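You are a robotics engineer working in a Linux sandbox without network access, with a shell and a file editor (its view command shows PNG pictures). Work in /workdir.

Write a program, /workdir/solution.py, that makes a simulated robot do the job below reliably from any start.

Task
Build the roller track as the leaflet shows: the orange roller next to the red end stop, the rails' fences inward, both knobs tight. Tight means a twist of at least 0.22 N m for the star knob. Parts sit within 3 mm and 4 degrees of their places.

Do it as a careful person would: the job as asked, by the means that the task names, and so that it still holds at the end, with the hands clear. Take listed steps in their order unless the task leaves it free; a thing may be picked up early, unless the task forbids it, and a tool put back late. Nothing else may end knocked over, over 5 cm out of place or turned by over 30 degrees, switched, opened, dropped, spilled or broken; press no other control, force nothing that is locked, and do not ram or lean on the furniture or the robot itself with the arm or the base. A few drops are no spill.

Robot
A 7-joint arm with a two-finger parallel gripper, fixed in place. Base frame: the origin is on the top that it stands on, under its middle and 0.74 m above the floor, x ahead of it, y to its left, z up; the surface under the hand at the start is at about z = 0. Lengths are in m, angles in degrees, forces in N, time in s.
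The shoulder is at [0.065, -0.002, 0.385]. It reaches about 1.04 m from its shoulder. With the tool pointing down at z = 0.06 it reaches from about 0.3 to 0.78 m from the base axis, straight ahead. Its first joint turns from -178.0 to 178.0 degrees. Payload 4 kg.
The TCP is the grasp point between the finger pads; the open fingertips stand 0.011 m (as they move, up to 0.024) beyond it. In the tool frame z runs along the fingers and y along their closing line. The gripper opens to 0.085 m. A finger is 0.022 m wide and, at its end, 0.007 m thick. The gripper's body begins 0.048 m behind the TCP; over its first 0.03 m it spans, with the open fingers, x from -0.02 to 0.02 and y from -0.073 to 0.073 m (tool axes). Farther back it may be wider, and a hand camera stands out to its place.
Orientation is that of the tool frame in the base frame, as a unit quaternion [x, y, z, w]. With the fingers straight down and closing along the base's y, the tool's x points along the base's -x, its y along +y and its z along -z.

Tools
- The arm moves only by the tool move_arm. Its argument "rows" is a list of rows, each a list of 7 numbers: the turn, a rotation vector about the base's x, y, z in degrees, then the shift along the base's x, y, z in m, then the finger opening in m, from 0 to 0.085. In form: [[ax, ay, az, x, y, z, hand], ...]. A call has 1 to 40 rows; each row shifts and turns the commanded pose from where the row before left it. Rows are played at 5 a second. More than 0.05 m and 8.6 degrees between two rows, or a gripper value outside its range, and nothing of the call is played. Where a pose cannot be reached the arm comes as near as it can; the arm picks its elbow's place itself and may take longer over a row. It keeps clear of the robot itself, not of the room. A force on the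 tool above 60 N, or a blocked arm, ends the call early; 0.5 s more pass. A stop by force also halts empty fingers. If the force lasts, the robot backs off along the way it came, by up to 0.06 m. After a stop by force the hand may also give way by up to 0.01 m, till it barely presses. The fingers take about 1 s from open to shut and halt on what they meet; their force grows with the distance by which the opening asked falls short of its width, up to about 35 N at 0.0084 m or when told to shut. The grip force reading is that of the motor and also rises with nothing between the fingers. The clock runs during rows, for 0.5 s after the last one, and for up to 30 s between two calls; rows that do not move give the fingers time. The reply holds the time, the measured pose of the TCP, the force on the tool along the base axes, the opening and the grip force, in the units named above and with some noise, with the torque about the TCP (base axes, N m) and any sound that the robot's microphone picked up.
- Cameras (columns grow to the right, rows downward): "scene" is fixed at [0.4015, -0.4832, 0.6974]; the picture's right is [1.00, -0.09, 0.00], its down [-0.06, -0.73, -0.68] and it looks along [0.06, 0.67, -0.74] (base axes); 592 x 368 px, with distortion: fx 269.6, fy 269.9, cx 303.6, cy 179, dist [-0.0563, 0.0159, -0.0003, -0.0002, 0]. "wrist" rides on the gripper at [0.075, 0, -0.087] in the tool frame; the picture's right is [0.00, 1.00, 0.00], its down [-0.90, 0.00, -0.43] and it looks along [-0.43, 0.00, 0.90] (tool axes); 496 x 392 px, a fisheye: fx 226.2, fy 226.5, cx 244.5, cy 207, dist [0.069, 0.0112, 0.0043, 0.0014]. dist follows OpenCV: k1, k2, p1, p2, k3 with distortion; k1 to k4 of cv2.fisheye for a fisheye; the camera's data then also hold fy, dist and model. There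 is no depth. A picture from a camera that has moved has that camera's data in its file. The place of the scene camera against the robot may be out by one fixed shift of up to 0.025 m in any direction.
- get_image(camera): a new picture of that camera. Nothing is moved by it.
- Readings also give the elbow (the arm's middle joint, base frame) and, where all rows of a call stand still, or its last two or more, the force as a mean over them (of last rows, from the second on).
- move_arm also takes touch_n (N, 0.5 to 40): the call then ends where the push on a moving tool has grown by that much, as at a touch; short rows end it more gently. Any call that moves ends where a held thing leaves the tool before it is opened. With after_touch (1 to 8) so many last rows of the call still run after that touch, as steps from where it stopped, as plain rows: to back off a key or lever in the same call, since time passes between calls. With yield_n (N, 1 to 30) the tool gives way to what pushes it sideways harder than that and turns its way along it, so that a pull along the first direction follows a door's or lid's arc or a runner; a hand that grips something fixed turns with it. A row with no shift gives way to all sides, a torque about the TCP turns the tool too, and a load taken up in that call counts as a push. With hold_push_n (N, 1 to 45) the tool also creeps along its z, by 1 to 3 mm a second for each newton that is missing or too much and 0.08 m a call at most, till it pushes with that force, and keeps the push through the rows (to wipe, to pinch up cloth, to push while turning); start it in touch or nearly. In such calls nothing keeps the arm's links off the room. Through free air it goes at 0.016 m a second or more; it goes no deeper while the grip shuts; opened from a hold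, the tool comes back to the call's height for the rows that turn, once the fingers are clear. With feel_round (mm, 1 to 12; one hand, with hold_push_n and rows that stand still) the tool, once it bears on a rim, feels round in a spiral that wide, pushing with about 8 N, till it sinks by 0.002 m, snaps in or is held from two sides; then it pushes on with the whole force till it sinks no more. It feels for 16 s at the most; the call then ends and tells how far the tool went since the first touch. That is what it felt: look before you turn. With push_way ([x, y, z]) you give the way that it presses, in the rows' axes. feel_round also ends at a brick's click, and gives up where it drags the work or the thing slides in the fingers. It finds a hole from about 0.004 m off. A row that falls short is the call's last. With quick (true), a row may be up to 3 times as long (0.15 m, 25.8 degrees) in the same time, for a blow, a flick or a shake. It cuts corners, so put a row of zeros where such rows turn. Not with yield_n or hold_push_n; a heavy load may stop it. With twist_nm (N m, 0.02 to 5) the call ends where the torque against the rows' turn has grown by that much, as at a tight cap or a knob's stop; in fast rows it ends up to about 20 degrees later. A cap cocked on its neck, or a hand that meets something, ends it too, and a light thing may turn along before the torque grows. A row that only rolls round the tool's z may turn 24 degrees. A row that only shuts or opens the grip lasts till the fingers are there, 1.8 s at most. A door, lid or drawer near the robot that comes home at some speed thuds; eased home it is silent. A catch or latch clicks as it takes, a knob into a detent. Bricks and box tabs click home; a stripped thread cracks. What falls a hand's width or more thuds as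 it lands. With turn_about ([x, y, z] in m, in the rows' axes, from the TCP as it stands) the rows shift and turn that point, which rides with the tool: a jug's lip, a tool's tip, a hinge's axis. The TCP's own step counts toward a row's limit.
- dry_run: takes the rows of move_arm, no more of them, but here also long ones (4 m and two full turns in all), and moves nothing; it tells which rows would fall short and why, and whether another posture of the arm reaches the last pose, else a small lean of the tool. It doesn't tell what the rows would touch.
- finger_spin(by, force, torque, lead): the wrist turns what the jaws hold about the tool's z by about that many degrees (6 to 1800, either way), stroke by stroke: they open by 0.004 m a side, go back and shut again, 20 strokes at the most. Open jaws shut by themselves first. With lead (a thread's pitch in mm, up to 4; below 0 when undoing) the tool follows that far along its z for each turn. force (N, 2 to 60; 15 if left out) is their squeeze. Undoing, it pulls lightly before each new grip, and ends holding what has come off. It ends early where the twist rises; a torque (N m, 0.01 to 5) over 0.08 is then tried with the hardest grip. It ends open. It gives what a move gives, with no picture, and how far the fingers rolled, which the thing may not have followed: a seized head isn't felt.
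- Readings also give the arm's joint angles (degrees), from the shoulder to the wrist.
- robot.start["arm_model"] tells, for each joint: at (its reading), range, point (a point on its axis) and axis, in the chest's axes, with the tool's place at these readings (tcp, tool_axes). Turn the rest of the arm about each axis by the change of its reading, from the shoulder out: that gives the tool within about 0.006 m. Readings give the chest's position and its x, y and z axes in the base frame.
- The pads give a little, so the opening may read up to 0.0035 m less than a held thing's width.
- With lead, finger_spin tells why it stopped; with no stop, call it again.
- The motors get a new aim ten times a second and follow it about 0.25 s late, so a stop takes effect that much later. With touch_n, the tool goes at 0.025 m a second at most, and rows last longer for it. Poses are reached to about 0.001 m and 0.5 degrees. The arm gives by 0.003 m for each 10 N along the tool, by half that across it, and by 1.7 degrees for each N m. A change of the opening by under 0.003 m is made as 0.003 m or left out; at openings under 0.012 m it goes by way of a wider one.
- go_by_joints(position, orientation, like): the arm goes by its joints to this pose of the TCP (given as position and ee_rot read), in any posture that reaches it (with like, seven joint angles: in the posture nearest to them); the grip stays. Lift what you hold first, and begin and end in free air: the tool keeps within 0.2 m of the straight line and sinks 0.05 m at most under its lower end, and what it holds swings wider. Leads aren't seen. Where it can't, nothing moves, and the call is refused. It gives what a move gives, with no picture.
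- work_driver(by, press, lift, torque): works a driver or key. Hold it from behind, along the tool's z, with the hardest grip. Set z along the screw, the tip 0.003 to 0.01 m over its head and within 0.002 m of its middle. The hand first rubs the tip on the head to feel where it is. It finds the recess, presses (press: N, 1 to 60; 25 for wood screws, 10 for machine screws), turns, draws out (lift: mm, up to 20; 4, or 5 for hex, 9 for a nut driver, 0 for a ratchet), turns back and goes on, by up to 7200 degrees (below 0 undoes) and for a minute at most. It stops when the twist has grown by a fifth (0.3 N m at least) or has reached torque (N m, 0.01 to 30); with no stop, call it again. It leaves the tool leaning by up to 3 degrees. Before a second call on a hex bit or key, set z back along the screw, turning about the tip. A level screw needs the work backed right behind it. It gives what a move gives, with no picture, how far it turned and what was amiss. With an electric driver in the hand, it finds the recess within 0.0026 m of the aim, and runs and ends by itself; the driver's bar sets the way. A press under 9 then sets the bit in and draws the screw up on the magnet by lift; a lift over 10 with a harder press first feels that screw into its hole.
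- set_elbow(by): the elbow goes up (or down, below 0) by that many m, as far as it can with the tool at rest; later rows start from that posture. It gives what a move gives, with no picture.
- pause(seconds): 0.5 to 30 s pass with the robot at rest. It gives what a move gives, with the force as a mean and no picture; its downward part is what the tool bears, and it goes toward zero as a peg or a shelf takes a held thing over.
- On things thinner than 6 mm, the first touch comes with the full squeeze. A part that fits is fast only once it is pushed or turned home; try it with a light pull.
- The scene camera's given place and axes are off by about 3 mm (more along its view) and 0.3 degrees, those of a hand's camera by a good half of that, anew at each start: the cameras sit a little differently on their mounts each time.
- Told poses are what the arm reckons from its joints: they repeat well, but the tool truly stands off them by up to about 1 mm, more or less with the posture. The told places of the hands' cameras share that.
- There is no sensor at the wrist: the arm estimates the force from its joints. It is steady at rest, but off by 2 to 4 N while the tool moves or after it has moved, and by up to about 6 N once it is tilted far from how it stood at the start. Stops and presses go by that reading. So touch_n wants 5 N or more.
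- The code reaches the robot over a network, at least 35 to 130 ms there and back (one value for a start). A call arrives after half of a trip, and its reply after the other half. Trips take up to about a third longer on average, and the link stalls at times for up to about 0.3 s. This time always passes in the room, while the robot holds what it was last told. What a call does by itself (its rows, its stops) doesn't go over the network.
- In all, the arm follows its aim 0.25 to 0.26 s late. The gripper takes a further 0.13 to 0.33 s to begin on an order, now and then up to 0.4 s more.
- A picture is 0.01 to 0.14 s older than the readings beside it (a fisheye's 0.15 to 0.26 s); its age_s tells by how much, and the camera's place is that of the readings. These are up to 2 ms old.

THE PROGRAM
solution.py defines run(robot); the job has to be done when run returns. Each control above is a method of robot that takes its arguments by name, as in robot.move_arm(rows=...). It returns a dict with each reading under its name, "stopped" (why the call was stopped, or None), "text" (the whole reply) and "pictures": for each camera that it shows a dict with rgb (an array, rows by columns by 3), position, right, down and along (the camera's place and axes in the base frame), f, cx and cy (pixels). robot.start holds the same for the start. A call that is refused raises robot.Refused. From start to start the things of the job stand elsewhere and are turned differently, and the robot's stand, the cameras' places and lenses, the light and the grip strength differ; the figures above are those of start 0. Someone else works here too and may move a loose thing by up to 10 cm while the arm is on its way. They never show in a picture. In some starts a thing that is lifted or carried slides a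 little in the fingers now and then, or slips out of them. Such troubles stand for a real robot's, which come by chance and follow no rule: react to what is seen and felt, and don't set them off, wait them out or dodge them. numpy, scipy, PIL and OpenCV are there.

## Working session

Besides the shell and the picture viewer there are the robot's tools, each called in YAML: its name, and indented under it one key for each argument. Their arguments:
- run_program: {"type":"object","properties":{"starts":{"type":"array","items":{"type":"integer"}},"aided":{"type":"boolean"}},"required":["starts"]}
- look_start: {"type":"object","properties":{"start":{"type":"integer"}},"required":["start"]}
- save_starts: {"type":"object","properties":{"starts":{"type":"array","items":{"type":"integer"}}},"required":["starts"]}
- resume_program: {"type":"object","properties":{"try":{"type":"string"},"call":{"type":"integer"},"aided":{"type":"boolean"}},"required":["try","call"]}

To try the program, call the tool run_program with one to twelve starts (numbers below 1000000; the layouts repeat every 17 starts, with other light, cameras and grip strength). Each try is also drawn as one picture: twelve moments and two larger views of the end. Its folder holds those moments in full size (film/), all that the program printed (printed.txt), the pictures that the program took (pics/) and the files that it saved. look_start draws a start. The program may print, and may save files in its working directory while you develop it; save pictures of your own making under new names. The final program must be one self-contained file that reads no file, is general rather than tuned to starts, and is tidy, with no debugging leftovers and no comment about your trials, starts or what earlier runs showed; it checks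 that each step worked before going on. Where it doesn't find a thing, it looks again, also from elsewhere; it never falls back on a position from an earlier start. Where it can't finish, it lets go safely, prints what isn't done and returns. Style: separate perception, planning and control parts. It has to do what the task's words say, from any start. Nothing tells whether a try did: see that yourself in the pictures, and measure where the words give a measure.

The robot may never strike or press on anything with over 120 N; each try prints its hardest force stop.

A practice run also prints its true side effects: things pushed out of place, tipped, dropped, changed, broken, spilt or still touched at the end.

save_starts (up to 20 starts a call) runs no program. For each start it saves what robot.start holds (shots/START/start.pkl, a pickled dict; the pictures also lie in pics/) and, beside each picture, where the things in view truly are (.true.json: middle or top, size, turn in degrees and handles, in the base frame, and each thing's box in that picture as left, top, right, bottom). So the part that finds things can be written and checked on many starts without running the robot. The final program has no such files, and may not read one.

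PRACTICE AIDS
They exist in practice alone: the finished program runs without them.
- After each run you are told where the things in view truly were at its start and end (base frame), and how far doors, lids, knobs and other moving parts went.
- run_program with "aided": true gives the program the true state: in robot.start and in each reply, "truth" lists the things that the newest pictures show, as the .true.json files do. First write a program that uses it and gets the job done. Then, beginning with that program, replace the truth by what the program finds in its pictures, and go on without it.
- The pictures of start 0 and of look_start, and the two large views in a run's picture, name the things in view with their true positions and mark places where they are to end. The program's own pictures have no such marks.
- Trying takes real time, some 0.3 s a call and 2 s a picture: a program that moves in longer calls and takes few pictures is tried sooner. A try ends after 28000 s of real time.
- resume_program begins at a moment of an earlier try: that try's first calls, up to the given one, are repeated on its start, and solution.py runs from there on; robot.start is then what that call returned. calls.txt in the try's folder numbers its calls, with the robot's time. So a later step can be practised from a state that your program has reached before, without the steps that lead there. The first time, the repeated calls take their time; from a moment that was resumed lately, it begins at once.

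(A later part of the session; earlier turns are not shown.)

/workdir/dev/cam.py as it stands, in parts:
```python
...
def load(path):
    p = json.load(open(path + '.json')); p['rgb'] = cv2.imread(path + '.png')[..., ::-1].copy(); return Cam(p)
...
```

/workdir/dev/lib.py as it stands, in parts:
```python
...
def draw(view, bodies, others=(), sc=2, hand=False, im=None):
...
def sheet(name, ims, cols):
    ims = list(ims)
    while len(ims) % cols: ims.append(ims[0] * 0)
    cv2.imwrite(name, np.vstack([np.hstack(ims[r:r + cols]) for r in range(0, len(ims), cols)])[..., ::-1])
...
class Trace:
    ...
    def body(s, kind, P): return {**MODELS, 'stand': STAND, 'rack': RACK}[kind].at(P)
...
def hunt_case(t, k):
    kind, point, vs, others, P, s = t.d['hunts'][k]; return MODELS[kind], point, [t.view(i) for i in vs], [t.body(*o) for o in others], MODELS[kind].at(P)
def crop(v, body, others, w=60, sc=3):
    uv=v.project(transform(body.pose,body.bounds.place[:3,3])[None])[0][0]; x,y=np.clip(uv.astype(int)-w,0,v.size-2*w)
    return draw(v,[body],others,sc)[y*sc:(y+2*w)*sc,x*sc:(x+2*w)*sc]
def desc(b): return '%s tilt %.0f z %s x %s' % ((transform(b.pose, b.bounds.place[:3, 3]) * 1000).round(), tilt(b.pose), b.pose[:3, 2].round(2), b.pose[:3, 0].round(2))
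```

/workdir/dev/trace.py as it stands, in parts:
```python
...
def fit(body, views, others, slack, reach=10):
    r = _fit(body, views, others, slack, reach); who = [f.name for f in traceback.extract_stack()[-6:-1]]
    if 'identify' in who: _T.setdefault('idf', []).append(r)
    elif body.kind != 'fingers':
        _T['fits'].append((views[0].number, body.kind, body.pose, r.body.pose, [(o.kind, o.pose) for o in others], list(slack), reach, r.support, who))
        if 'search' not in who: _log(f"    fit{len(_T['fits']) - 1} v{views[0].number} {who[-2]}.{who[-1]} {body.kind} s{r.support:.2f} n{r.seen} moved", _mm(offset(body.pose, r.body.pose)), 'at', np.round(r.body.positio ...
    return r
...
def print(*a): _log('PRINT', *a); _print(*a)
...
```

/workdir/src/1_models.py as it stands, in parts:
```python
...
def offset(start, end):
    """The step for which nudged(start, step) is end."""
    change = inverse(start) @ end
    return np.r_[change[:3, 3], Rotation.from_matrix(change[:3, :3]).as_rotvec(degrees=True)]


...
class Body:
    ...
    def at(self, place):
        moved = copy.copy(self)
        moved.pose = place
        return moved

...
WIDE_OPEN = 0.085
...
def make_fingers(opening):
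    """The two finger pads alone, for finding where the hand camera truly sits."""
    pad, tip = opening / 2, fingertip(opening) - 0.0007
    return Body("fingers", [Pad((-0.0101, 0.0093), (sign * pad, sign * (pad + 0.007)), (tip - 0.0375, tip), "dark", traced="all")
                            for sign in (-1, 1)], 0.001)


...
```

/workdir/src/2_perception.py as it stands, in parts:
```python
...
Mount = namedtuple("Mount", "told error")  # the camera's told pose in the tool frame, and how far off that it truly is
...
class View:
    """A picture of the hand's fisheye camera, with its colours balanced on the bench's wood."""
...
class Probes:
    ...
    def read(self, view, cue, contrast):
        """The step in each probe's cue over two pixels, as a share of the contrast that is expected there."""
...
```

```bash
cd /workdir && cat > /tmp/a.py <<'E'
exec(open('dev/lib.py').read())
import os
for f in sorted(glob.glob('runs/02*/trace.pkl'))+sorted(glob.glob('runs/01[5-8]*/trace.pkl')):
    d=pickle.load(open(f,'rb')); V=d['views']
    first=[v for v in V[:5]]; out=[]
    for p,o,m,_ in first:
        view=View(p,WIDE_OPEN,Mount(m[0],np.zeros(3)))
        r=fit(make_fingers(WIDE_OPEN).at(view.tool),[view],[],[0.002]*3+[0.01]*3,reach=12)
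        out.append('%.2f%s'%(r.support,(offset(r.body.pose,view.tool)[:3]*1000).round(1)))
    print(f.split('/')[1],(V[6][2][1]*1000).round(1),' '.join(out),flush=True)
E
python3 /tmp/a.py
```

```text
020_start0 [ 0.9 -0.4  1.1] 0.89[ 0.9 -0.4  1.1] 0.95[ 0.9 -0.4  1.2] 0.94[ 0.9 -0.4  1.1] 0.99[ 0.9 -0.4  1.1] 1.00[ 0.9 -0.4  1.1]
020_start1 [ 0.5 -0.9 -4. ] 0.93[ 0.5 -0.9 -3.9] 0.71[ 0.5 -0.9 -4. ] 0.96[ 0.5 -0.9 -3.9] 0.90[ 0.5 -1.  -4. ] 1.00[ 0.5 -0.9 -4. ]
020_start2 [-1.5  0.3 -1. ] 0.91[-1.5  0.3 -0.9] 0.86[-1.5  0.3 -1. ] 0.95[-1.6  0.3 -1. ] 1.00[-1.5  0.3 -0.9] 1.00[-1.5  0.3 -1. ]
020_start3 [ 1.5  0.3 -2. ] 0.89[ 1.5  0.3 -2. ] 0.90[ 1.5  0.3 -2. ] 0.78[ 1.5  0.3 -2. ] 0.99[ 1.4  0.3 -2. ] 0.99[ 1.5  0.3 -2. ]
020_start6 [-2.7  1.8  0.3] 0.93[-2.7  1.8  0.3] 0.94[-2.7  1.8  0.3] 0.77[-2.6  1.7  0.1] 1.00[-2.7  1.8  0.3] 0.82[-2.7  1.8  0.3]
020_start9 [ 0.5 -0.   2.3] 0.87[0.5 0.  2.3] 0.88[ 0.5 -0.   2.3] 0.79[ 0.5 -0.   2.4] 0.86[ 0.5 -0.   2.3] 0.97[0.5 0.  2.3]
021_start0 [ 0.9 -0.5  1.1] 0.90[ 0.9 -0.5  1.1] 0.94[ 0.9 -0.5  1.1] 0.96[ 0.9 -0.5  1.1] 0.96[ 0.9 -0.5  1.1] 1.00[ 0.9 -0.5  1.1]
021_start1 [ 0.5 -0.9 -4. ] 0.93[ 0.5 -0.9 -4. ] 0.71[ 0.5 -0.9 -4. ] 0.96[ 0.5 -0.9 -3.9] 0.89[ 0.6 -0.9 -4.1] 1.00[ 0.5 -0.9 -4. ]
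021_start10 [ 1.6  0.  -0.4] 0.89[ 1.6  0.  -0.4] 0.95[ 1.6  0.  -0.3] 0.89[ 1.6  0.  -0.4] 0.98[ 1.6  0.  -0.4] 1.00[ 1.6  0.  -0.4]
021_start15 [-1.8  1.8  0.1] 0.98[-1.9  1.8  0.1] 0.93[-1.8  1.8  0.2] 0.97[-1.8  1.8  0.1] 0.91[-1.8  1.8  0.2] 0.94[-1.9  1.8  0.1]
021_start3 [ 1.3  0.3 -2. ] 0.92[ 1.3  0.3 -2. ] 0.91[ 1.3  0.3 -1.9] 0.79[ 1.2  0.3 -2. ] 0.99[ 1.2  0.3 -2. ] 0.99[ 1.3  0.3 -2. ]
021_start4 [0.4 1.5 0.1] 0.84[0.3 1.5 0.2] 0.99[0.4 1.5 0.1] 0.96[0.4 1.4 0.1] 1.00[0.4 1.5 0.1] 1.00[0.4 1.5 0.1]
021_start5 [-1.1 -0.6  1.7] 0.92[-1.1 -0.6  1.7] 0.91[-1.1 -0.6  1.7] 0.88[-1.2 -0.6  1.6] 0.96[-1.1 -0.7  1.6] 1.00[-1.1 -0.6  1.7]
021_start8 [1.5 0.4 2.1] 0.82[1.5 0.4 2.1] 1.00[1.5 0.4 2.1] 0.95[1.5 0.4 2.1] 1.00[1.5 0.4 2. ] 1.00[1.5 0.4 2. ]
022_start0 [ 0.8 -0.5  1.1] 0.89[ 0.9 -0.5  1.1] 0.95[ 0.8 -0.5  1.2] 0.94[ 0.8 -0.4  1.1] 0.97[ 0.8 -0.5  1.1] 1.00[ 0.8 -0.4  1.1]
022_start1 [ 0.5 -0.9 -4. ] 0.93[ 0.5 -1.  -4. ] 0.73[ 0.5 -1.  -4. ] 0.96[ 0.5 -0.9 -4. ] 0.91[ 0.5 -1.  -4.1] 1.00[ 0.5 -0.9 -4. ]
022_start11 [ 1.   1.8 -0.7] 0.88[ 1.   1.8 -0.7] 0.87[ 1.1  1.9 -0.6] 0.95[ 1.   1.8 -0.7] 0.90[ 1.   1.8 -0.7] 1.00[ 1.   1.9 -0.6]
022_start12 [ 0.3  2.  -0.6] 0.90[ 0.3  2.  -0.5] 0.78[ 0.4  2.  -0.7] 0.89[ 0.3  2.  -0.7] 0.96[ 0.4  2.  -0.6] 1.00[ 0.3  2.  -0.6]
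022_start13 [-0.4 -1.3  0.6] 0.88[-0.4 -1.2  0.6] 0.92[-0.4 -1.3  0.7] 0.93[-0.4 -1.3  0.7] 0.96[-0.4 -1.3  0.6] 0.98[-0.4 -1.2  0.6]
022_start15 [-1.8  1.8  0.1] 0.96[-1.8  1.8 -0. ] 0.91[-1.8  1.8  0.2] 0.98[-1.8  1.8  0.1] 0.91[-1.8  1.8  0.2] 0.93[-1.9  1.8  0. ]
022_start16 [ 1.5 -2.8 -3.3] 0.90[ 1.4 -2.8 -3.2] 0.92[ 1.5 -2.8 -3.2] 0.96[ 1.5 -2.8 -3.3] 0.95[ 1.5 -2.8 -3.3] 1.00[ 1.5 -2.8 -3.3]
022_start2 [-1.6  0.3 -0.9] 0.92[-1.7  0.3 -0.9] 0.85[-1.6  0.2 -1.1] 0.96[-1.7  0.3 -0.9] 1.00[-1.6  0.3 -0.9] 1.00[-1.6  0.3 -0.9]
022_start4 [0.4 1.3 0.1] 0.85[0.4 1.3 0.1] 1.00[0.4 1.3 0.1] 0.95[0.5 1.3 0.1] 1.00[0.4 1.3 0.1] 1.00[0.4 1.3 0.1]
022_start5 [-1.2 -0.8  1.5] 0.92[-1.2 -0.8  1.6] 0.92[-1.2 -0.8  1.7] 0.89[-1.3 -0.8  1.5] 0.96[-1.2 -0.8  1.5] 1.00[-1.2 -0.8  1.5]
022_start6 [-2.8  1.7  0.3] 0.93[-2.7  1.7  0.3] 0.95[-2.8  1.7  0.3] 0.78[-2.7  1.7  0. ] 1.00[-2.8  1.7  0.4] 0.82[-2.8  1.7  0.4]
022_start7 [0.6 1.  0.4] 0.89[0.6 1.  0.4] 0.86[0.6 1.  0.4] 0.96[0.6 1.  0.4] 0.95[0.6 1.  0.5] 0.96[0.6 1.  0.4]
015_start103 [ 0.9  0.7 -0.5] 0.90[ 0.9  0.7 -0.4] 0.75[ 0.9  0.6 -0.5] 0.88[ 0.9  0.7 -0.6] 0.88[ 0.9  0.6 -0.5] 1.00[ 0.9  0.6 -0.5]
015_start104 [ 1.2  0.5 -0.3] 0.87[ 1.2  0.5 -0.3] 0.83[ 1.2  0.5 -0.4] 0.88[ 1.1  0.5 -0.3] 1.00[ 1.2  0.5 -0.3] 1.00[ 1.1  0.5 -0.3]
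015_start105 [-0.1  1.5 -2. ] 0.91[-0.   1.5 -2. ] 0.83[-0.1  1.5 -2.1] 0.89[-0.1  1.5 -2.1] 0.98[-0.1  1.5 -2. ] 1.00[-0.1  1.5 -1.9]
015_start108 [-1.3  0.5  1.5] 0.95[-1.3  0.5  1.6] 0.96[-1.3  0.5  1.5] 0.87[-1.2  0.5  1.5] 1.00[-1.3  0.5  1.5] 0.77[-1.4  0.5  1.4]
015_start109 [-0.6  0.3 -2.7] 0.89[-0.7  0.3 -2.7] 0.91[-0.6  0.3 -2.6] 0.95[-0.6  0.3 -2.6] 0.91[-0.7  0.3 -2.7] 0.97[-0.6  0.3 -2.7]
015_start110 [-0.4 -2.4  0.9] 0.84[-0.4 -2.4  0.9] 1.00[-0.4 -2.4  0.9] 0.87[-0.4 -2.4  0.9] 1.00[-0.4 -2.4  0.9] 1.00[-0.4 -2.4  0.9]
015_start111 [0.6 2.6 0.7] 0.90[0.5 2.6 0.7] 0.91[0.6 2.6 0.7] 0.93[0.6 2.6 0.7] 0.92[0.6 2.6 0.7] 1.00[0.6 2.6 0.6]
015_start112 [ 2.2  1.7 -1.1] 0.88[ 2.2  1.7 -1.1] 0.84[ 2.2  1.6 -0.9] 0.85[ 2.2  1.7 -1. ] 0.99[ 2.2  1.6 -1.2] 1.00[ 2.2  1.7 -1.1]
015_start113 [-0.7  0.9 -0.8] 0.89[-0.8  1.  -0.8] 0.96[-0.7  0.9 -0.7] 0.93[-0.8  0.9 -0.7] 0.95[-0.7  0.9 -0.8] 1.00[-0.7  0.9 -0.8]
015_start114 [-1.   2.3  0.6] 0.89[-1.1  2.3  0.7] 0.80[-0.9  2.3  0.4] 0.90[-1.   2.3  0.6] 0.97[-1.   2.3  0.6] 1.00[-1.   2.3  0.6]
015_start115 [-1.9  0.   3.5] 0.89[-1.9  0.   3.5] 0.94[-1.9  0.   3.4] 0.91[-1.9 -0.   3.5] 0.98[-1.9 -0.   3.5] 1.00[-1.9  0.   3.5]
015_start116 [-2.1  1.4 -0.1] 0.86[-2.1  1.4 -0.1] 1.00[-2.1  1.4 -0.1] 0.92[-2.   1.4 -0.2] 1.00[-2.1  1.4 -0.1] 1.00[-2.1  1.4 -0.2]
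016_start208 [-0.2  0.1  1.9] 0.84[-0.1  0.1  1.9] 1.00[-0.2  0.1  1.9] 0.90[-0.1  0.1  1.9] 1.00[-0.2  0.1  1.9] 1.00[-0.2  0.1  1.9]
016_start216 [ 1.2  0.8 -2.5] 0.90[ 1.2  0.8 -2.5] 0.81[ 1.2  0.8 -2.5] 0.94[ 1.3  0.8 -2.6] 0.96[ 1.2  0.7 -2.5] 0.99[ 1.2  0.7 -2.5]
017_start204 [-1.3  0.9  0.7] 0.90[-1.4  0.9  0.7] 0.93[-1.4  0.9  0.7] 0.93[-1.3  0.9  0.7] 1.00[-1.3  0.9  0.7] 1.00[-1.3  0.9  0.7]
017_start205 [-2.7  0.5  3. ] 0.90[-2.7  0.5  3. ] 0.80[-2.6  0.5  2.9] 0.96[-2.7  0.5  2.9] 0.96[-2.6  0.5  3. ] 1.00[-2.7  0.5  3. ]
017_start206 [ 3.1  0.6 -2.3] 0.89[ 3.1  0.6 -2.3] 0.84[ 3.1  0.6 -2.2] 0.88[ 3.   0.6 -2.2] 1.00[ 3.1  0.6 -2.3] 1.00[ 3.   0.6 -2.3]
017_start207 [ 0.   0.7 -2.4] 0.92[ 0.   0.7 -2.4] 0.89[-0.   0.7 -2.4] 0.84[ 0.   0.7 -2.5] 0.98[ 0.   0.7 -2.4] 1.00[ 0.   0.7 -2.4]
017_start209 [-1.   0.9  1.5] 0.89[-1.   0.9  1.5] 0.89[-1.   0.9  1.5] 0.92[-1.1  0.9  1.4] 0.95[-1.   0.9  1.5] 1.00[-1.   0.9  1.4]
017_start210 [-0.6  2.7  0.3] 0.82[-0.6  2.7  0.2] 1.00[-0.6  2.7  0.3] 0.88[-0.5  2.7  0.3] 0.96[-0.6  2.7  0.3] 0.97[-0.5  2.7  0.2]
017_start211 [-0.3  0.6 -0.2] 0.89[-0.3  0.6 -0.2] 0.92[-0.3  0.6 -0.2] 0.95[-0.3  0.6 -0.2] 0.95[-0.3  0.6 -0.2] 1.00[-0.3  0.6 -0.2]
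017_start212 [ 0.6  1.4 -2. ] 0.82[ 0.6  1.4 -2.1] 1.00[ 0.6  1.4 -2. ] 0.95[ 0.7  1.4 -2. ] 1.00[ 0.6  1.4 -2. ] 1.00[ 0.6  1.4 -2.1]
017_start213 [-0.5  1.1 -1. ] 0.92[-0.6  1.1 -1. ] 0.92[-0.5  1.1 -1. ] 0.94[-0.5  1.1 -1. ] 0.97[-0.5  1.  -1.1] 1.00[-0.5  1.1 -1.1]
017_start214 [-0.5  1.  -5.2] 0.93[-0.5  1.  -5.2] 0.93[-0.5  1.  -5.3] 0.93[-0.5  1.  -5.2] 0.98[-0.5  1.  -5.2] 1.00[-0.5  1.  -5.2]
017_start215 [0.5 0.6 1. ] 0.90[0.5 0.6 1. ] 0.85[0.5 0.6 1. ] 0.94[0.5 0.6 1.1] 0.89[0.5 0.6 1. ] 1.00[0.5 0.6 1.1]
017_start225 [-1.3 -0.5  0.3] 0.87[-1.3 -0.5  0.4] 1.00[-1.3 -0.5  0.4] 0.93[-1.2 -0.6  0.3] 1.00[-1.3 -0.5  0.3] 0.99[-1.3 -0.5  0.3]
018_start0 [ 0.9 -0.4  1.1] 0.89[ 0.9 -0.5  1.1] 0.95[ 0.9 -0.4  1.1] 0.92[ 0.9 -0.4  1.1] 0.98[ 0.9 -0.5  1. ] 1.00[ 0.9 -0.4  1.1]
018_start10 [ 1.6  0.1 -0.3] 0.89[ 1.6  0.  -0.3] 0.96[ 1.6  0.1 -0.3] 0.91[ 1.6  0.  -0.3] 0.97[ 1.6  0.1 -0.4] 1.00[ 1.7  0.1 -0.4]
018_start4 [0.3 1.5 0.2] 0.85[0.3 1.5 0.2] 1.00[0.3 1.4 0.2] 0.96[0.3 1.4 0.2] 1.00[0.3 1.5 0.1] 1.00[0.3 1.5 0.1]
018_start6 [-2.7  1.8  0.2] 0.93[-2.7  1.8  0.2] 0.95[-2.7  1.8  0.2] 0.78[-2.6  1.7 -0.3] 1.00[-2.7  1.7  0.3] 0.83[-2.7  1.8  0.3]
018_start9 [ 0.5 -0.   2.2] 0.86[ 0.5 -0.   2.2] 0.87[ 0.5 -0.   2.2] 0.90[0.5 0.  2.2] 0.85[ 0.5 -0.   2.1] 0.97[0.6 0.  2.2]
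```

```bash
cd /workdir && grep -n "hardest\|stopped" runs/022_start0/trace.txt | grep -v "touch\|feel_to" | head -5 | cut -c1-330; echo; sed -n 378,388p runs/022_start0/trace.txt | cut -c1-300; echo; grep -n "hardest" runs/022_start5/trace.txt | grep -v "touch" | head -3 | cut -c1-330;  sed -n 343,349p runs/022_start5/trace.txt | cut -c1-330; echo; sed -n 344,352p runs/022_start6/trace.txt | cut -c1-330; sed -n 596,603p runs/022_start6/trace.txt | cut -c1-330
```

```text
482:#533 1509.8 _tr.travel.follow 29  [0.7433, -0.0508, 0.3157] y82.5 p-26.7 r-23.4 F [-0.1, 1.5, -1.1] T [0.0, -0.17, -0.18] g 0.0848 0.0 J [-42, 56, -59, 66, 23, 51, 86] stops so far: 1, the hardest at 60 N stopped in row 27: the force on the tool passed its limit at 60 N (the readings are from after the stop) miss [ -0.6  -2.
483:#534 1511.4 examine._tr.travel.follow.rest 0  [0.7434, -0.05, 0.3151] y82.5 p-26.7 r-23.2 F [-0.3, 0.9, -0.4] T [0.04, -0.08, -0.17] g 0.0848 0.0 J [-41, 56, -59, 66, 23, 52, 86] stops so far: 1, the hardest at 60 N
484:#535 1517.1 _tr.travel.follow 17  [0.7207, -0.1035, 0.1724] y-3.8 p-23.9 r25.4 F [0.6, 0.2, -1.3] T [0.16, -0.14, -0.05] g 0.0848 0.0 J [-40, 59, -36, 78, 0, 32, 15] stops so far: 1, the hardest at 60 N miss [-0.5  0.4 -0.5  0.3 -0.   0.3]
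485:#536 1518.2 hunt.examine.look.shoot.rest 0  [0.7207, -0.1035, 0.1723] y-3.8 p-23.9 r25.4 F [0.6, 0.2, -1.2] T [0.17, -0.14, -0.05] g 0.0848 0.0 J [-40, 59, -36, 78, 0, 32, 15] stops so far: 1, the hardest at 60 N
486:#538 1528.2 _tr.travel.follow 40  [-0.0147, 0.2922, 0.2075] y-147.5 p-25.0 r0.0 F [1.7, 0.7, -0.1] T [-0.27, 0.23, -0.15] g 0.0848 0.0 J [39, 57, -76, 118, 37, 56, 78] stops so far: 1, the hardest at 60 N

#399 1025.8 _tr.travel.follow 28  [0.7189, -0.0722, 0.1449] y-6.1 p-25.1 r0.1 F [0.0, 1.0, -1.4] T [-0.09, -0.16, -0.03] g 0.0848 0.0 J [-3, 49, 4, 88, -12, 17, 11] miss [-0.3 -0.6  0.2  0.  -0.2  0.1]
#400 1026.8 hunt.examine.look.shoot.rest 0  [0.7184, -0.072, 0.1446] y-6.1 p-25.1 r0.1 F [0.4, 1.2, -0.9] T [-0.12, -0.06, -0.06] g 0.0848 0.1 J [-3, 49, 4, 88, -12, 17, 11]
#402 1028.9 _tr.travel.follow 7  [0.7159, -0.1283, 0.134] y-6.6 p-23.7 r25.0 F [1.4, 1.0, -0.8] T [0.14, 0.04, -0.1] g 0.0848 0.1 J [-36, 59, -23, 79, -20, 29, 31] miss [ 0.5  0.3  0.7  0.1  0.2 -0.2]
#403 1030.0 hunt.examine.look.shoot.rest 0  [0.7159, -0.1279, 0.1335] y-6.5 p-23.6 r24.8 F [1.3, 0.9, -0.9] T [0.15, 0.02, -0.1] g 0.0848 0.1 J [-36, 59, -23, 79, -19, 29, 31]
    HUNT11 knob [814. -82.  12.] 2 views 8s s0.00 n199 [834. -74.  39.] tilt 2 z [-0.01  0.03  1.  ] x [-0.37  0.93 -0.03] no
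#405 1043.0 _tr.travel.follow 17  [0.7447, -0.0644, 0.1337] y80.0 p-27.9 r-22.7 F [-16.0, -10.6, 1.8] T [0.66, -0.99, -1.11] g 0.0848 0.0 J [-39, 67, -43, 74, 14, 31, 99] miss [ -5.2 -11.2  -0.8   0.7  -1.1  -2. ]
#406 1051.6 _tr.travel.follow 40  [0.1072, -0.4479, 0.3216] y-71.0 p-16.7 r-1.2 F [0.7, 0.1, -1.1] T [-0.1, 0.0, -0.13] g 0.0848 0.1 J [-81, 13, 5, 110, -7, 40, 21]
#407 1053.4 _tr.travel.follow 6  [0.0292, -0.4081, 0.3213] y-92.9 p-15.0 r1.4 F [0.1, 0.5, -1.6] T [-0.17, -0.05, -0.18] g 0.0848 0.1 J [-84, 9, 13, 115, -7, 40, 9] miss [ 5.8 10.5  1.1 -0.2 -1.5  2.1]
PRINT Setback: the arm was held up on its way
#408 1054.1 _bu.let_go 1  [0.0295, -0.4078, 0.3213] y-92.9 p-15.0 r1.4 F [0.1, 0.8, -1.4] T [-0.19, -0.06, -0.15] g 0.0848 0.1 J [-84, 9, 13, 115, -7, 40, 9] miss [0.3 0.3 0.  0.  0.  0. ]
#409 1055.7 _tr.travel.follow 5  [-0.0382, -0.3668, 0.3202] y-105.0 p-15.2 r0.2 F [0.9, 0.5, -0.3] T [-0.04, 0.15, -0.13] g 0.0848 0.0 J [-87, 5, 19, 120, -4, 39, 4] miss [ 0.2  0.5  0.  -0.3 -0.2  0. ]

289:#283 641.1 _tr.travel.follow 12  [0.6981, -0.1302, 0.1566] y66.6 p-25.5 r-21.9 F [-2.3, 3.5, 3.0] T [-0.48, 0.27, -0.18] g 0.0856 0.3 J [-50, 63, -51, 86, 41, 26, 65] stops so far: 1, the hardest at 60 N stopped in row 9: the force on the tool passed its limit at 60 N (the readings are from after the stop) miss [ -24.  -124.
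290:#284 642.7 examine._tr.travel.follow.rest 0  [0.6982, -0.1303, 0.1565] y66.8 p-25.3 r-21.7 F [-2.3, 2.5, 2.6] T [-0.48, 0.25, -0.24] g 0.0856 0.1 J [-50, 63, -51, 86, 41, 26, 66] stops so far: 1, the hardest at 60 N
291:#285 649.6 _tr.travel.follow 31  [0.31, -0.4328, 0.319] y-59.9 p-15.0 r0.3 F [2.1, -0.2, 3.0] T [0.12, 0.31, -0.11] g 0.0851 0.1 J [-76, 22, -22, 99, 12, 45, -10] stops so far: 1, the hardest at 60 N miss [-0.5  0.9 -0.9  0.2 -0.2  0.1]
#352 916.5 _tr.travel.follow 40  [-0.1368, 0.3498, 0.2096] y-167.6 p-19.6 r2.8 F [0.1, 1.9, 0.4] T [-0.15, 0.04, 0.01] g 0.0851 0.0 J [64, 47, -62, 111, 31, 43, 52] stops so far: 1, the hardest at 60 N
#353 919.8 _tr.travel.follow 13  [-0.1386, 0.2537, 0.1414] y-119.9 p-25.6 r10.8 F [-1.3, -1.8, 5.3] T [0.65, -0.24, 0.13] g 0.0851 0.0 J [76, 64, -64, 107, 39, 62, 79] stops so far: 1, the hardest at 60 N miss [ 0.  -1.   0.6 -0.2  0.2  0.1]
#354 920.9 hunt.examine.look.shoot.rest 0  [-0.1384, 0.2539, 0.1417] y-119.9 p-25.6 r10.8 F [-1.2, -1.7, 5.2] T [0.63, -0.23, 0.12] g 0.0851 0.0 J [76, 64, -64, 107, 39, 62, 79] stops so far: 1, the hardest at 60 N
PRINT Setback: no knob was found
#356 923.0 _bu.let_go 2  [-0.1382, 0.2546, 0.2001] y-119.9 p-25.3 r10.6 F [-0.6, 0.6, -1.3] T [-0.19, -0.12, -0.03] g 0.0851 0.1 J [74, 59, -69, 106, 33, 68, 80] stops so far: 1, the hardest at 60 N miss [0.2 0.7 0.1 0.4 0.1 0.1]
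#357 923.8 let_go 1  [-0.1384, 0.2544, 0.1996] y-120.1 p-25.1 r10.6 F [-0.7, -0.9, 1.0] T [0.14, -0.14, 0.09] g 0.0851 0.0 J [74, 59, -69, 106, 33, 68, 80] stops so far: 1, the hardest at 60 N miss [-0.2 -0.2 -0.5  0.2 -0.2 -0.1]
PRINT Not done: right knob not fitted, left knob not fitted

#337 760.8 _tr.travel.follow 18  [0.0602, -0.3797, 0.3209] y-89.8 p-15.2 r0.1 F [-0.6, 1.5, -1.4] T [-0.14, -0.06, 0.07] g 0.0851 0.1 J [-38, 8, 58, 121, 166, -40, -165] miss [ 0.   0.7  0.8 -0.2 -0.1  0.2]
#338 761.9 _ad.survey.shoot.rest 0  [0.0607, -0.3797, 0.3207] y-89.8 p-15.0 r-0.0 F [-0.7, 1.2, -1.7] T [-0.14, -0.05, 0.07] g 0.0851 0.1 J [-38, 8, 58, 121, 166, -40, -165]
    UNWIND
#340 764.8 travel._uw.unwind 2  [0.0609, -0.3795, 0.3793] y-89.9 p-14.8 r-0.2 F [-0.1, -0.5, -1.9] T [0.17, -0.03, -0.06] g 0.0851 0.1 J [-14, 29, 107, 113, 141, -66, -135] miss [ 0.2  0.2 -0.8  0.2  0.2 -0.1]
PRINT Setback: go_by_joints was refused: it found no way there; nothing moved
#341 765.7 _bu.let_go 1  [0.0612, -0.3797, 0.3787] y-89.9 p-14.7 r0.1 F [-0.3, 0.2, -0.8] T [0.06, -0.06, 0.02] g 0.0851 0.2 J [-15, 29, 107, 113, 141, -66, -135] miss [ 0.3 -0.2 -0.6  0.1 -0.2  0. ]
    UNWIND
#342 766.5 travel._uw.unwind 1  [0.062, -0.3803, 0.3795] y-89.9 p-14.7 r0.1 F [-0.3, 0.3, -1.4] T [0.02, -0.05, -0.04] g 0.0851 0.2 J [-15, 29, 107, 113, 141, -66, -135] miss [ 0.8 -0.6 -0.6  0.   0.   0. ]
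#343 776.1 survey._tr.travel._uw.unwind 0 ['position', 'like', 'orientation'] [0.1837, -0.3387, 0.3807] y-70.2 p0.0 r-0.2 F [-1.2, 0.2, -5.3] T [-0.03, -0.21, -0.04] g 0.0851 0.1 J [-65, 8, 5, 101, 0, 69, 0]
    fit485 v210 best_of.settle knob s0.88 n99 moved [ 0.05  0.45 -0.15  0.02  0.01 -0.31] at [226.4 -99.2  55.2] 179.0
#649 1825.8 take.feel_to 1 ['touch_n'] [0.2307, -0.1, 0.1058] y-1.0 p13.3 r0.7 F [-0.1, -0.1, -2.6] T [0.09, 0.11, 0.24] g 0.05 0.0 J [-40, 39, -22, 140, 51, 23, -30] miss [ 0.4  0.2 -0.2 -0.2  0.   0. ]
#650 1828.5 take.set_opening 1  [0.2305, -0.1001, 0.1063] y-0.8 p13.4 r0.8 F [1.0, -2.6, -3.7] T [0.04, 0.17, 0.2] g 0.0326 34.3 J [-41, 39, -23, 140, 50, 24, -30] miss [ 0.2  0.1  0.3 -0.   0.1  0.2]
#651 1829.7 take.follow 3  [0.2341, -0.0987, 0.1529] y-0.7 p13.6 r0.8 F [4.4, -2.2, -22.7] T [-0.02, -0.15, -0.02] g 0.0326 33.7 J [-49, 32, -34, 138, 38, 34, -19] miss [3.6 1.4 1.6 0.  0.1 0.1]
#652 1830.9 _tr.travel.follow 3  [0.2211, -0.0987, 0.1322] y-0.4 p13.0 r0.4 F [-14.0, -0.6, -10.2] T [0.15, -0.2, 0.11] g 0.0326 33.6 J [-44, 34, -27, 141, 45, 27, -25] miss [-12.1   0.5   3.2   0.3   0.8  -0.2]
PRINT Setback: the arm was held up on its way
#653 1832.1 _tr.travel.follow 3  [0.2318, -0.0991, 0.15] y-0.9 p13.7 r0.6 F [-10.6, 5.5, -14.9] T [-0.51, 0.3, 0.0] g 0.0326 33.8 J [-47, 32, -33, 138, 38, 33, -20] miss [ 1.3  1.  -1.3 -0.2  0.2 -0.1]
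#654 1833.3 let_go.feel_to 2 ['touch_n'] [0.2308, -0.0992, 0.1473] y-1.0 p12.9 r0.6 F [2.8, -1.5, -23.9] T [-0.11, -0.11, 0.0] g 0.0326 33.8 J [-47, 32, -32, 139, 39, 31, -20] stopped in row 1: touch miss [-1.  -0.1 43.  -0.  -0.8 -0.1]
```

```bash
cd /workdir && sed -n 464,506p runs/022_start6/trace.txt | sed 's/ J \[[^]]*\]//' | cut -c1-260; grep -n "stock" runs/022_start6/trace.txt | grep -o "^[0-9]*:\|('frame[^)]*)\|lacks.*" | paste - - - 
```

```text
    HUNT9 knob [ 384. -220.   25.] 4 views 31s s0.36 n114 [ 400. -232.   12.] tilt 58 z [-0.05  0.85  0.53] x [-0.35  0.49 -0.8 ] no
#486 1282.9 _tr.travel.follow 16  [0.3706, -0.4968, 0.1491] y-58.4 p11.9 r0.1 F [-0.9, 0.0, -3.1] T [0.01, -0.06, 0.18] g 0.0503 0.0 miss [ 0.3  0.3  0.9 -0.2 -0.1  0. ]
#487 1284.0 approach.look.shoot.rest 0  [0.3707, -0.4968, 0.1492] y-58.4 p11.9 r0.2 F [-0.9, 0.1, -3.1] T [0.0, -0.06, 0.19] g 0.0503 0.0
    fit401 v146 best_of.settle knob s0.94 n101 moved [-0.99 -0.1  -0.38  0.    0.    0.25] at [ 356.9 -476.6   -0.5] 1.8
#489 1285.2 take.follow 2  [0.3623, -0.4856, 0.0848] y-58.4 p11.8 r0.1 F [0.4, -0.6, -2.5] T [0.11, 0.1, 0.13] g 0.0503 0.0 miss [-0.1  0.2  0.  -0.2 -0.2 -0.2]
#490 1286.3 take.look.shoot.rest 0  [0.3626, -0.485, 0.0847] y-58.4 p11.9 r0.1 F [0.4, -0.1, -3.6] T [0.08, 0.08, 0.15] g 0.0503 0.0
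    fit402 v147 best_of.settle knob s0.93 n102 moved [-0.27  0.34 -0.35  0.01 -0.   -0.25] at [ 356.6 -476.3   -0.9] 1.6
#492 1288.6 take.feel_to 1 ['touch_n'] [0.3592, -0.4798, 0.0496] y-58.3 p12.4 r-0.4 F [-0.4, -1.6, -2.1] T [0.29, -0.09, 0.15] g 0.0503 0.0 miss [ 0.9 -0.6 -0.3  0.2  0.5  0. ]
#493 1290.0 take.set_opening 1  [0.3586, -0.4794, 0.0495] y-58.3 p12.4 r-0.4 F [-0.7, -1.5, -3.0] T [0.35, -0.08, 0.12] g 0.0326 33.9 miss [ 0.3 -0.2 -0.4  0.2  0.5  0. ]
#494 1291.4 take.follow 3  [0.3582, -0.4796, 0.0944] y-58.4 p12.7 r-0.4 F [-0.5, -0.7, -3.6] T [0.25, 0.07, 0.12] g 0.0326 33.9 miss [-0.4 -0.2 -0.1  0.2  0.2 -0.1]
#495 1295.3 _tr.travel.follow 16  [0.234, -0.0994, 0.1278] y0.0 p12.3 r-0.3 F [-1.9, -0.6, -3.0] T [0.16, -0.22, 0.19] g 0.0326 34.1 miss [ 0.2 -0.1  0.1 -0.3 -0.1  0.3]
#496 1296.4 put.aim.look.shoot.rest 0  [0.2342, -0.0997, 0.1279] y0.0 p12.3 r-0.3 F [-2.2, -0.8, -3.3] T [0.2, -0.24, 0.19] g 0.0326 34.1
    fit403 v148 aim.fit_held knob s0.93 n59 moved [ 0.1   0.25 -0.18  0.12  0.    0.06] at [231.2 -99.5  77.4] 0.1
    fit404 v148 aim.fit_held knob s0.93 n59 moved [-0.02  0.28 -0.29  0.13  0.02  0.25] at [231.1 -99.5  77.3] 0.3
    fit405 v148 aim.locate_frame frame s0.62 n447 moved [ 0.34 -1.94 -0.46  0.08  0.02 -0.42] at [330.1 -98.9  -0.5] -90.1
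#498 1298.1 put.start_knob.follow 1  [0.2316, -0.0987, 0.1178] y-0.5 p12.6 r0.1 F [-1.4, 0.0, -2.7] T [0.12, -0.05, 0.22] g 0.0326 33.8 miss [ 0.4  0.6 -0.2  0.2  0.2  0.1]
#499 1299.5 put.start_knob.feel_to 1 ['touch_n'] [0.2299, -0.0998, 0.1061] y-0.4 p12.4 r-0.3 F [-0.5, -0.2, -1.3] T [0.11, 0.0, 0.2] g 0.0326 33.8 stopped in row 1: touch miss [-1.3 -0.5  0.6 -0.2 -0.   0.1]
#500 1301.9 put.start_knob 9 ['hold_push_n'] [0.2286, -0.1023, 0.1061] y-60.6 p12.5 r-0.3 F [-3.5, -0.3, 6.7] T [0.06, 0.06, 0.31] g 0.0326 33.6 miss [ 0.5  0.  -0.   0.1  0.  -0.2]
#501 1303.5 release.set_opening 1  [0.2285, -0.1023, 0.1061] y-60.6 p12.3 r-0.3 F [-0.5, 0.5, -3.6] T [0.04, 0.0, 0.3] g 0.0492 0.1 miss [-0.1  0.   0.  -0.2 -0.   0. ]
#502 1304.3 release.follow 1  [0.2335, -0.1092, 0.1424] y-60.6 p11.8 r-0.3 F [-0.8, -0.9, -3.8] T [0.22, -0.06, 0.0] g 0.0492 0.2 miss [ 0.6  0.4 -2.8 -0.4 -0.3  0.1]
#503 1308.3 _tr.travel.follow 17  [0.0929, -0.3794, 0.3199] y-85.0 p-14.6 r0.1 F [-1.4, 0.9, -2.2] T [-0.04, -0.07, 0.01] g 0.0851 0.1 miss [ 0.1 -1.   0.1  0.4 -0.   0. ]
#504 1309.4 _ad.survey.shoot.rest 0  [0.0929, -0.3794, 0.3197] y-84.9 p-14.6 r-0.0 F [-1.4, 0.9, -2.3] T [-0.05, -0.07, 0.01] g 0.0851 0.1
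#506 1312.7 _tr.travel.follow 13  [0.3287, -0.2682, 0.3199] y-45.1 p-14.8 r0.0 F [-1.0, -0.7, -0.7] T [0.12, -0.12, -0.15] g 0.0851 0.2 miss [ 0.3  0.6  0.1  0.1  0.1 -0. ]
#507 1313.8 _ad.survey.shoot.rest 0  [0.3286, -0.2683, 0.3199] y-45.2 p-14.8 r0.1 F [-0.9, -0.7, -0.7] T [0.12, -0.11, -0.16] g 0.0851 0.0
#509 1316.9 _tr.travel.follow 12  [0.4378, -0.033, 0.32] y-5.2 p-15.1 r-0.2 F [0.0, 0.1, -2.7] T [-0.08, -0.23, 0.0] g 0.0851 0.1 miss [-0.6  0.4  0.2 -0.3 -0.1 -0.2]
#510 1318.0 _ad.survey.shoot.rest 0  [0.4379, -0.0333, 0.3199] y-5.2 p-15.1 r-0.1 F [-0.1, 0.2, -2.8] T [-0.09, -0.24, -0.01] g 0.0851 0.1
#512 1321.1 _tr.travel.follow 12  [0.3718, 0.2175, 0.3196] y35.2 p-15.0 r0.3 F [0.4, -0.9, -3.5] T [0.18, -0.08, 0.02] g 0.0851 0.1 miss [ 0.5 -0.2 -0.2  0.3  0.1  0.2]
#513 1322.2 _ad.survey.shoot.rest 0  [0.3717, 0.2175, 0.3195] y35.2 p-14.9 r0.3 F [0.4, -0.8, -3.5] T [0.18, -0.08, 0.02] g 0.0851 0.0
#515 1325.7 _tr.travel.follow 13  [0.158, 0.3665, 0.3196] y75.0 p-14.9 r0.2 F [-0.5, 0.6, -2.8] T [0.05, -0.12, 0.08] g 0.0851 0.0 miss [-0.6 -0.3 -0.2 -0.1  0.1  0.1]
#516 1326.8 _ad.survey.shoot.rest 0  [0.1581, 0.3665, 0.3196] y75.0 p-14.9 r0.2 F [-0.5, 0.6, -2.9] T [0.04, -0.12, 0.09] g 0.0851 0.1
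    stock 26.4s [('leaflet', 0.55, -0.207, -0.001, 4), ('rack', 0.33, 0.113, 0.018, 0), ('rack', 0.33, 0.169, 0.018, 0), ('rack', 0.33, 0.337, 0.018, 0), ('rack', 0.33, 0.225, 0.018, 0), ('rack', 0.33, 0.281, 0.018, 0), ('frame', 0.332, -0.098, 0.001, -90), ('
#518 1364.7 _tr.travel.follow 40  [0.1764, -0.1406, 0.3196] y-28.3 p-1.0 r24.4 F [0.4, 0.5, -3.8] T [0.12, -0.01, 0.01] g 0.0851 0.1
#519 1365.9 _tr.travel.follow 3  [0.1637, -0.1421, 0.237] y-31.3 p-0.1 r25.2 F [-1.7, 0.7, -2.4] T [-0.13, -0.21, -0.12] g 0.0851 0.0 miss [ 0.6 -0.  -0.2  0.1 -0.2 -0.1]
#520 1367.0 hunt.examine.look.shoot.rest 0  [0.1636, -0.142, 0.2376] y-31.5 p-0.2 r25.0 F [-1.5, 1.0, -3.1] T [-0.11, -0.22, -0.15] g 0.0851 0.2
    UNWIND
#522 1368.5 travel._uw.unwind 4  [0.1636, -0.142, 0.3801] y-31.3 p-0.4 r24.8 F [-1.9, 0.4, -4.4] T [0.05, -0.42, -0.15] g 0.0851 0.2 miss [ 0.  -0.  -0.2 -0.3 -0.1  0.1]
#523 1374.6 examine._tr.travel._uw.unwind 0 ['position', 'like', 'orientation'] [0.1833, -0.3377, 0.3801] y-70.0 p-0.1 r-0.2 F [-1.4, 0.5, -4.7] T [0.01, -0.07, 0.04] g 0.0851 0.1
#524 1378.2 _tr.travel.follow 14  [0.259, -0.1211, 0.2503] y-31.6 p25.3 r0.3 F [0.4, 0.5, -4.1] T [0.02, 0.21, 0.26] g 0.0851 0.1 miss [ 0.  -0.1 -0.1  0.4  0.1 -0.2]
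#525 1379.4 hunt.examine.look.shoot.rest 0  [0.259, -0.1213, 0.2506] y-31.6 p25.2 r0.2 F [0.4, 0.5, -4.0] T [0.01, 0.2, 0.26] g 0.0851 0.0
#527 1383.1 _tr.travel.follow 15  [0.2333, -0.0263, 0.237] y-31.0 p0.4 r-25.2 F [-0.7, 1.1, -0.7] T [-0.03, 0.01, 0.15] g 0.0851 0.1 miss [-0.8  0.1 -0.5  0.   0.4  0.3]
#528 1384.2 hunt.examine.look.shoot.rest 0  [0.2338, -0.0262, 0.2373] y-30.9 p0.3 r-25.0 F [-0.7, 1.0, -0.9] T [-0.02, 0.01, 0.15] g 0.0851 0.1
    HUNT10 knob [ 224. -100.   92.] 3 views 22s s0.77 n279 [227. -99.  74.] tilt 2 z [ 0.02 -0.02  1.  ] x [ 0.48 -0.88 -0.03] OK
#530 1412.5 _tr.travel.follow 28  [-0.0095, -0.1865, 0.2281] y-130.8 p-0.4 r-25.0 F [-0.7, 0.9, -3.1] T [-0.01, 0.01, 0.28] g 0.0851 0.1 miss [ 0.6 -0.   0.3 -0.2  0.3 -0.4]
11:	('frame', 0.331, -0.099, -0.001, -90)	lacks {}
155:	('frame', 0.331, -0.099, -0.001, -90)	lacks {'rail': 1}
237:	('frame', 0.332, -0.099, 0.0, -90)	lacks {'knob': 1}
271:	('frame', 0.332, -0.098, -0.0, -90)	lacks {'knob': 1}
309:	('frame', 0.332, -0.099, 0.0, -90)	lacks {'knob': 1}
363:	('frame', 0.332, -0.098, -0.0, -90)	lacks {}
391:	('frame', 0.332, -0.098, 0.0, -90)	lacks {'knob': 1}
420:	('frame', 0.332, -0.098, 0.0, -90)	lacks {'knob': 1}
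444:	('frame', 0.332, -0.099, 0.0, -90)	lacks {'knob': 1}
494:	('frame', 0.332, -0.098, 0.001, -90)	lacks {'knob': 2}
529:	('frame', 0.332, -0.098, 0.001, -90)	lacks {'knob': 2}
568:	('frame', 0.332, -0.098, 0.001, -90)	lacks {'knob': 2}
```

```bash
cd /workdir && cat > /tmp/a.py <<'E'
exec(open('dev/lib.py').read())
ims=[]
for run,k in (('022_start0',1),('022_start15',2),('022_start5',2),('022_start5',3),('022_start11',1)):
    t=Trace(run); m,p,V,o,b=hunt_case(t,k)
    n=t.d['views'][t.d['hunts'][k][2][-1]][3]
    tr=[x for x in t.d['truth'] if x[0]<=n][-1][1]
    print(run,k,desc(b),[(x['name'],x['centre'],x['tilt'],x['yaw']) for x in tr if x['name'] in('star knob','guide rail') and np.hypot(*(np.array(x['centre'][:2])-p[:2]))<.08])
    r=[crop(v,b,o,45,3) if m.kind=='knob' else cv2.resize(draw(v,[b],o,1),(270,270)) for v in V]
    while len(r)<4: r.append(r[0]*0)
    ims+=r
sheet('m1.png',ims,4)
E
python3 /tmp/a.py
```

```text
022_start0 1 [390. 117.  38.] tilt 94 z [-1.    0.04 -0.06] x [ 0.06  0.02 -1.  ] [('star knob', [0.383, 0.131, 0.051], 130, -155.0)]
022_start15 2 [ 306. -435.   18.] tilt 153 z [-0.44 -0.13 -0.89] x [ 0.88  0.14 -0.46] [('star knob', [0.3, -0.437, 0.02], 180, 71.0)]
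022_start5 2 [268.  81.  57.] tilt 49 z [0.02 0.76 0.65] x [ 0.01  0.65 -0.76] [('star knob', [0.268, 0.08, 0.059], 53, 91.0)]
022_start5 3 [389. -64.  20.] tilt 153 z [-0.39 -0.24 -0.89] x [ 0.92 -0.14 -0.36] [('star knob', [0.383, -0.068, 0.02], 180, -66.0)]
022_start11 1 [ 363. -147.   11.] tilt 9 z [-0.01 -0.15  0.99] x [ 1.   -0.09 -0.01] [('guide rail', [0.405, -0.15, 0.015], 5, -5.0)]
```

View /workdir/m1.png

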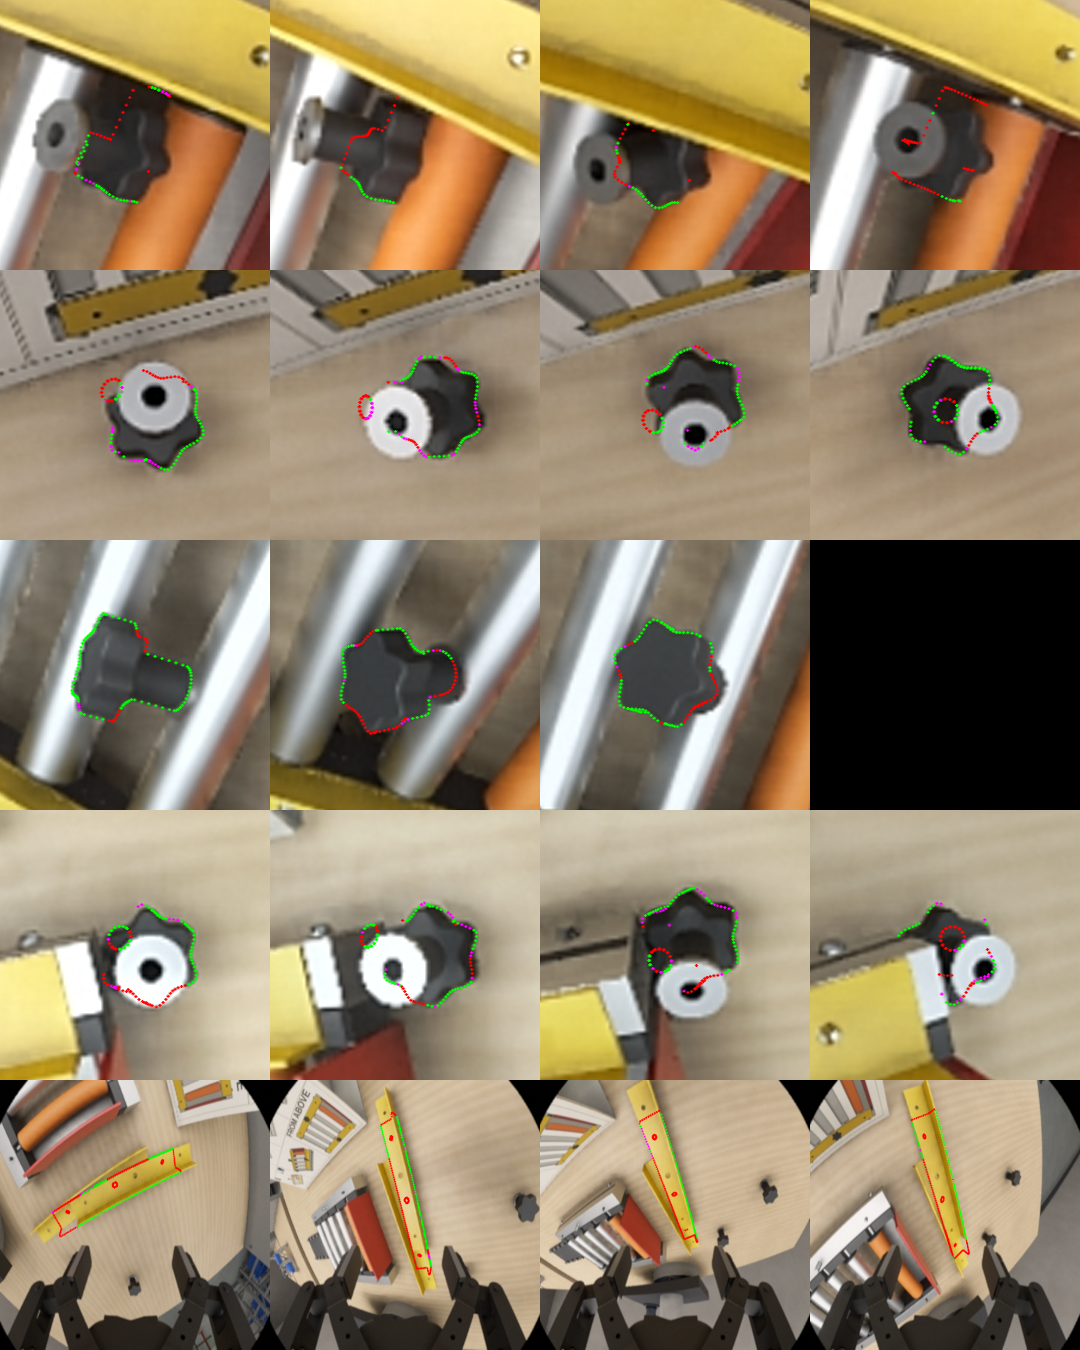

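```bash
cd /workdir && cat dev/h1.py dev/h3.py dev/ed.py dev/r1.py; cp -r src old/src_022
```

```text
exec(open('/workdir/dev/lib.py').read())
NAME={'knob':'star knob','rail':'guide rail','steel roller':'steel roller','orange roller':'brake roller'}
def truths(t, n, kind):
    """things of that kind seen around call n"""
    out=[]
    for m,things in sorted(t.d['truth'], key=lambda x:abs(x[0]-n))[:30]:
        for th in things:
            if th['name']==NAME[kind] and not any(np.linalg.norm(np.subtract(th['centre'],o['centre']))<.006 for o in out): out.append(th)
    return out
def cases(pattern):
    for f in sorted(glob.glob(f'/workdir/runs/{pattern}/trace.pkl')):
        run=f.split('/')[-2]; t=Trace(run)
        for k,h in enumerate(t.d['hunts']):
            n=t.d['views'][h[2][0]][3]; T=truths(t,n,h[0]); th=min(T,key=lambda th:np.linalg.norm(th['centre']-h[1])) if T else None
            if th is not None and np.linalg.norm(th['centre']-h[1])>.06: th=None
            yield run,t,k,th
if __name__=='__main__':
    for run,t,k,th in cases('020*'):
        m,p,V,O,b=hunt_case(t,k); print(run,k,m.kind,len(V),'%.2f'%t.d['hunts'][k][5],desc(b)[:28],'|',th and (th['centre'],th['tilt'],th['foot_top_z']))
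exec(open('/workdir/dev/h1.py').read().split("if __name__")[0])
_f=fit; L=[]
def fit(*a,**k): r=_f(*a,**k); L.append(r); return r
for run,t,k,th in cases(sys.argv[1]):
    m,p,V,O,b=hunt_case(t,k)
    if m.kind not in sys.argv[2] or (th is None and len(sys.argv)<4): continue
    t0=time.time(); r=identify(m,p,V,O); f=best_of(L[-4:]); print(run,k,m.kind,len(V),'%.0fs %.2f->%.2f'%(time.time()-t0,t.d['hunts'][k][5],f.support),desc(r or f.body)[:28],'OK' if r else 'no','|',th and (th['centre'],th['tilt']), flush=True)
def sub(f,a,b):
    f='/workdir/src/'+{1:'1_models.py',2:'2_perception.py',3:'3_planning.py',4:'4_control.py',5:'5_job.py'}[f]
    s=open(f).read(); assert s.count(a)==1,(f,a,s.count(a)); open(f,'w').write(s.replace(a,b))
def between(f,a,z,b):
    f='/workdir/src/'+{1:'1_models.py',2:'2_perception.py',3:'3_planning.py',4:'4_control.py',5:'5_job.py'}[f]
    s=open(f).read(); assert s.count(a)==1,(f,a,s.count(a)); i=s.index(a); j=s.index(z,i+len(a)) if z else len(s); open(f,'w').write(s[:i]+b+s[j:])
exec(open('/workdir/dev/h1.py').read().split("if __name__")[0])
for run,t,k,th in cases('020*'):
    m,p,V,O,b=hunt_case(t,k)
    if th is None or t.d['hunts'][k][5]<.7 or tilt(b.pose)<30: continue
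    sites=[np.array(x['centre'][:2]) for n,T in t.d['truth'][:12] for x in T if x['name']=='guide rail']; sites=list(np.unique(np.round(sites,2),axis=0))
    t0=time.time(); r=plan_righting(b,sites,O)
    print(run,k,m.kind,'%.0fs'%(time.time()-t0),desc(b)[:50],*([] if r is None else ['take',posture_of(b.pose@r.grasp)[3:].round(),'put',posture_of(r.put)[3:].round(),r.hold.cost,'->',desc(b.at(r.put@inverse(r.grasp)))]))
```

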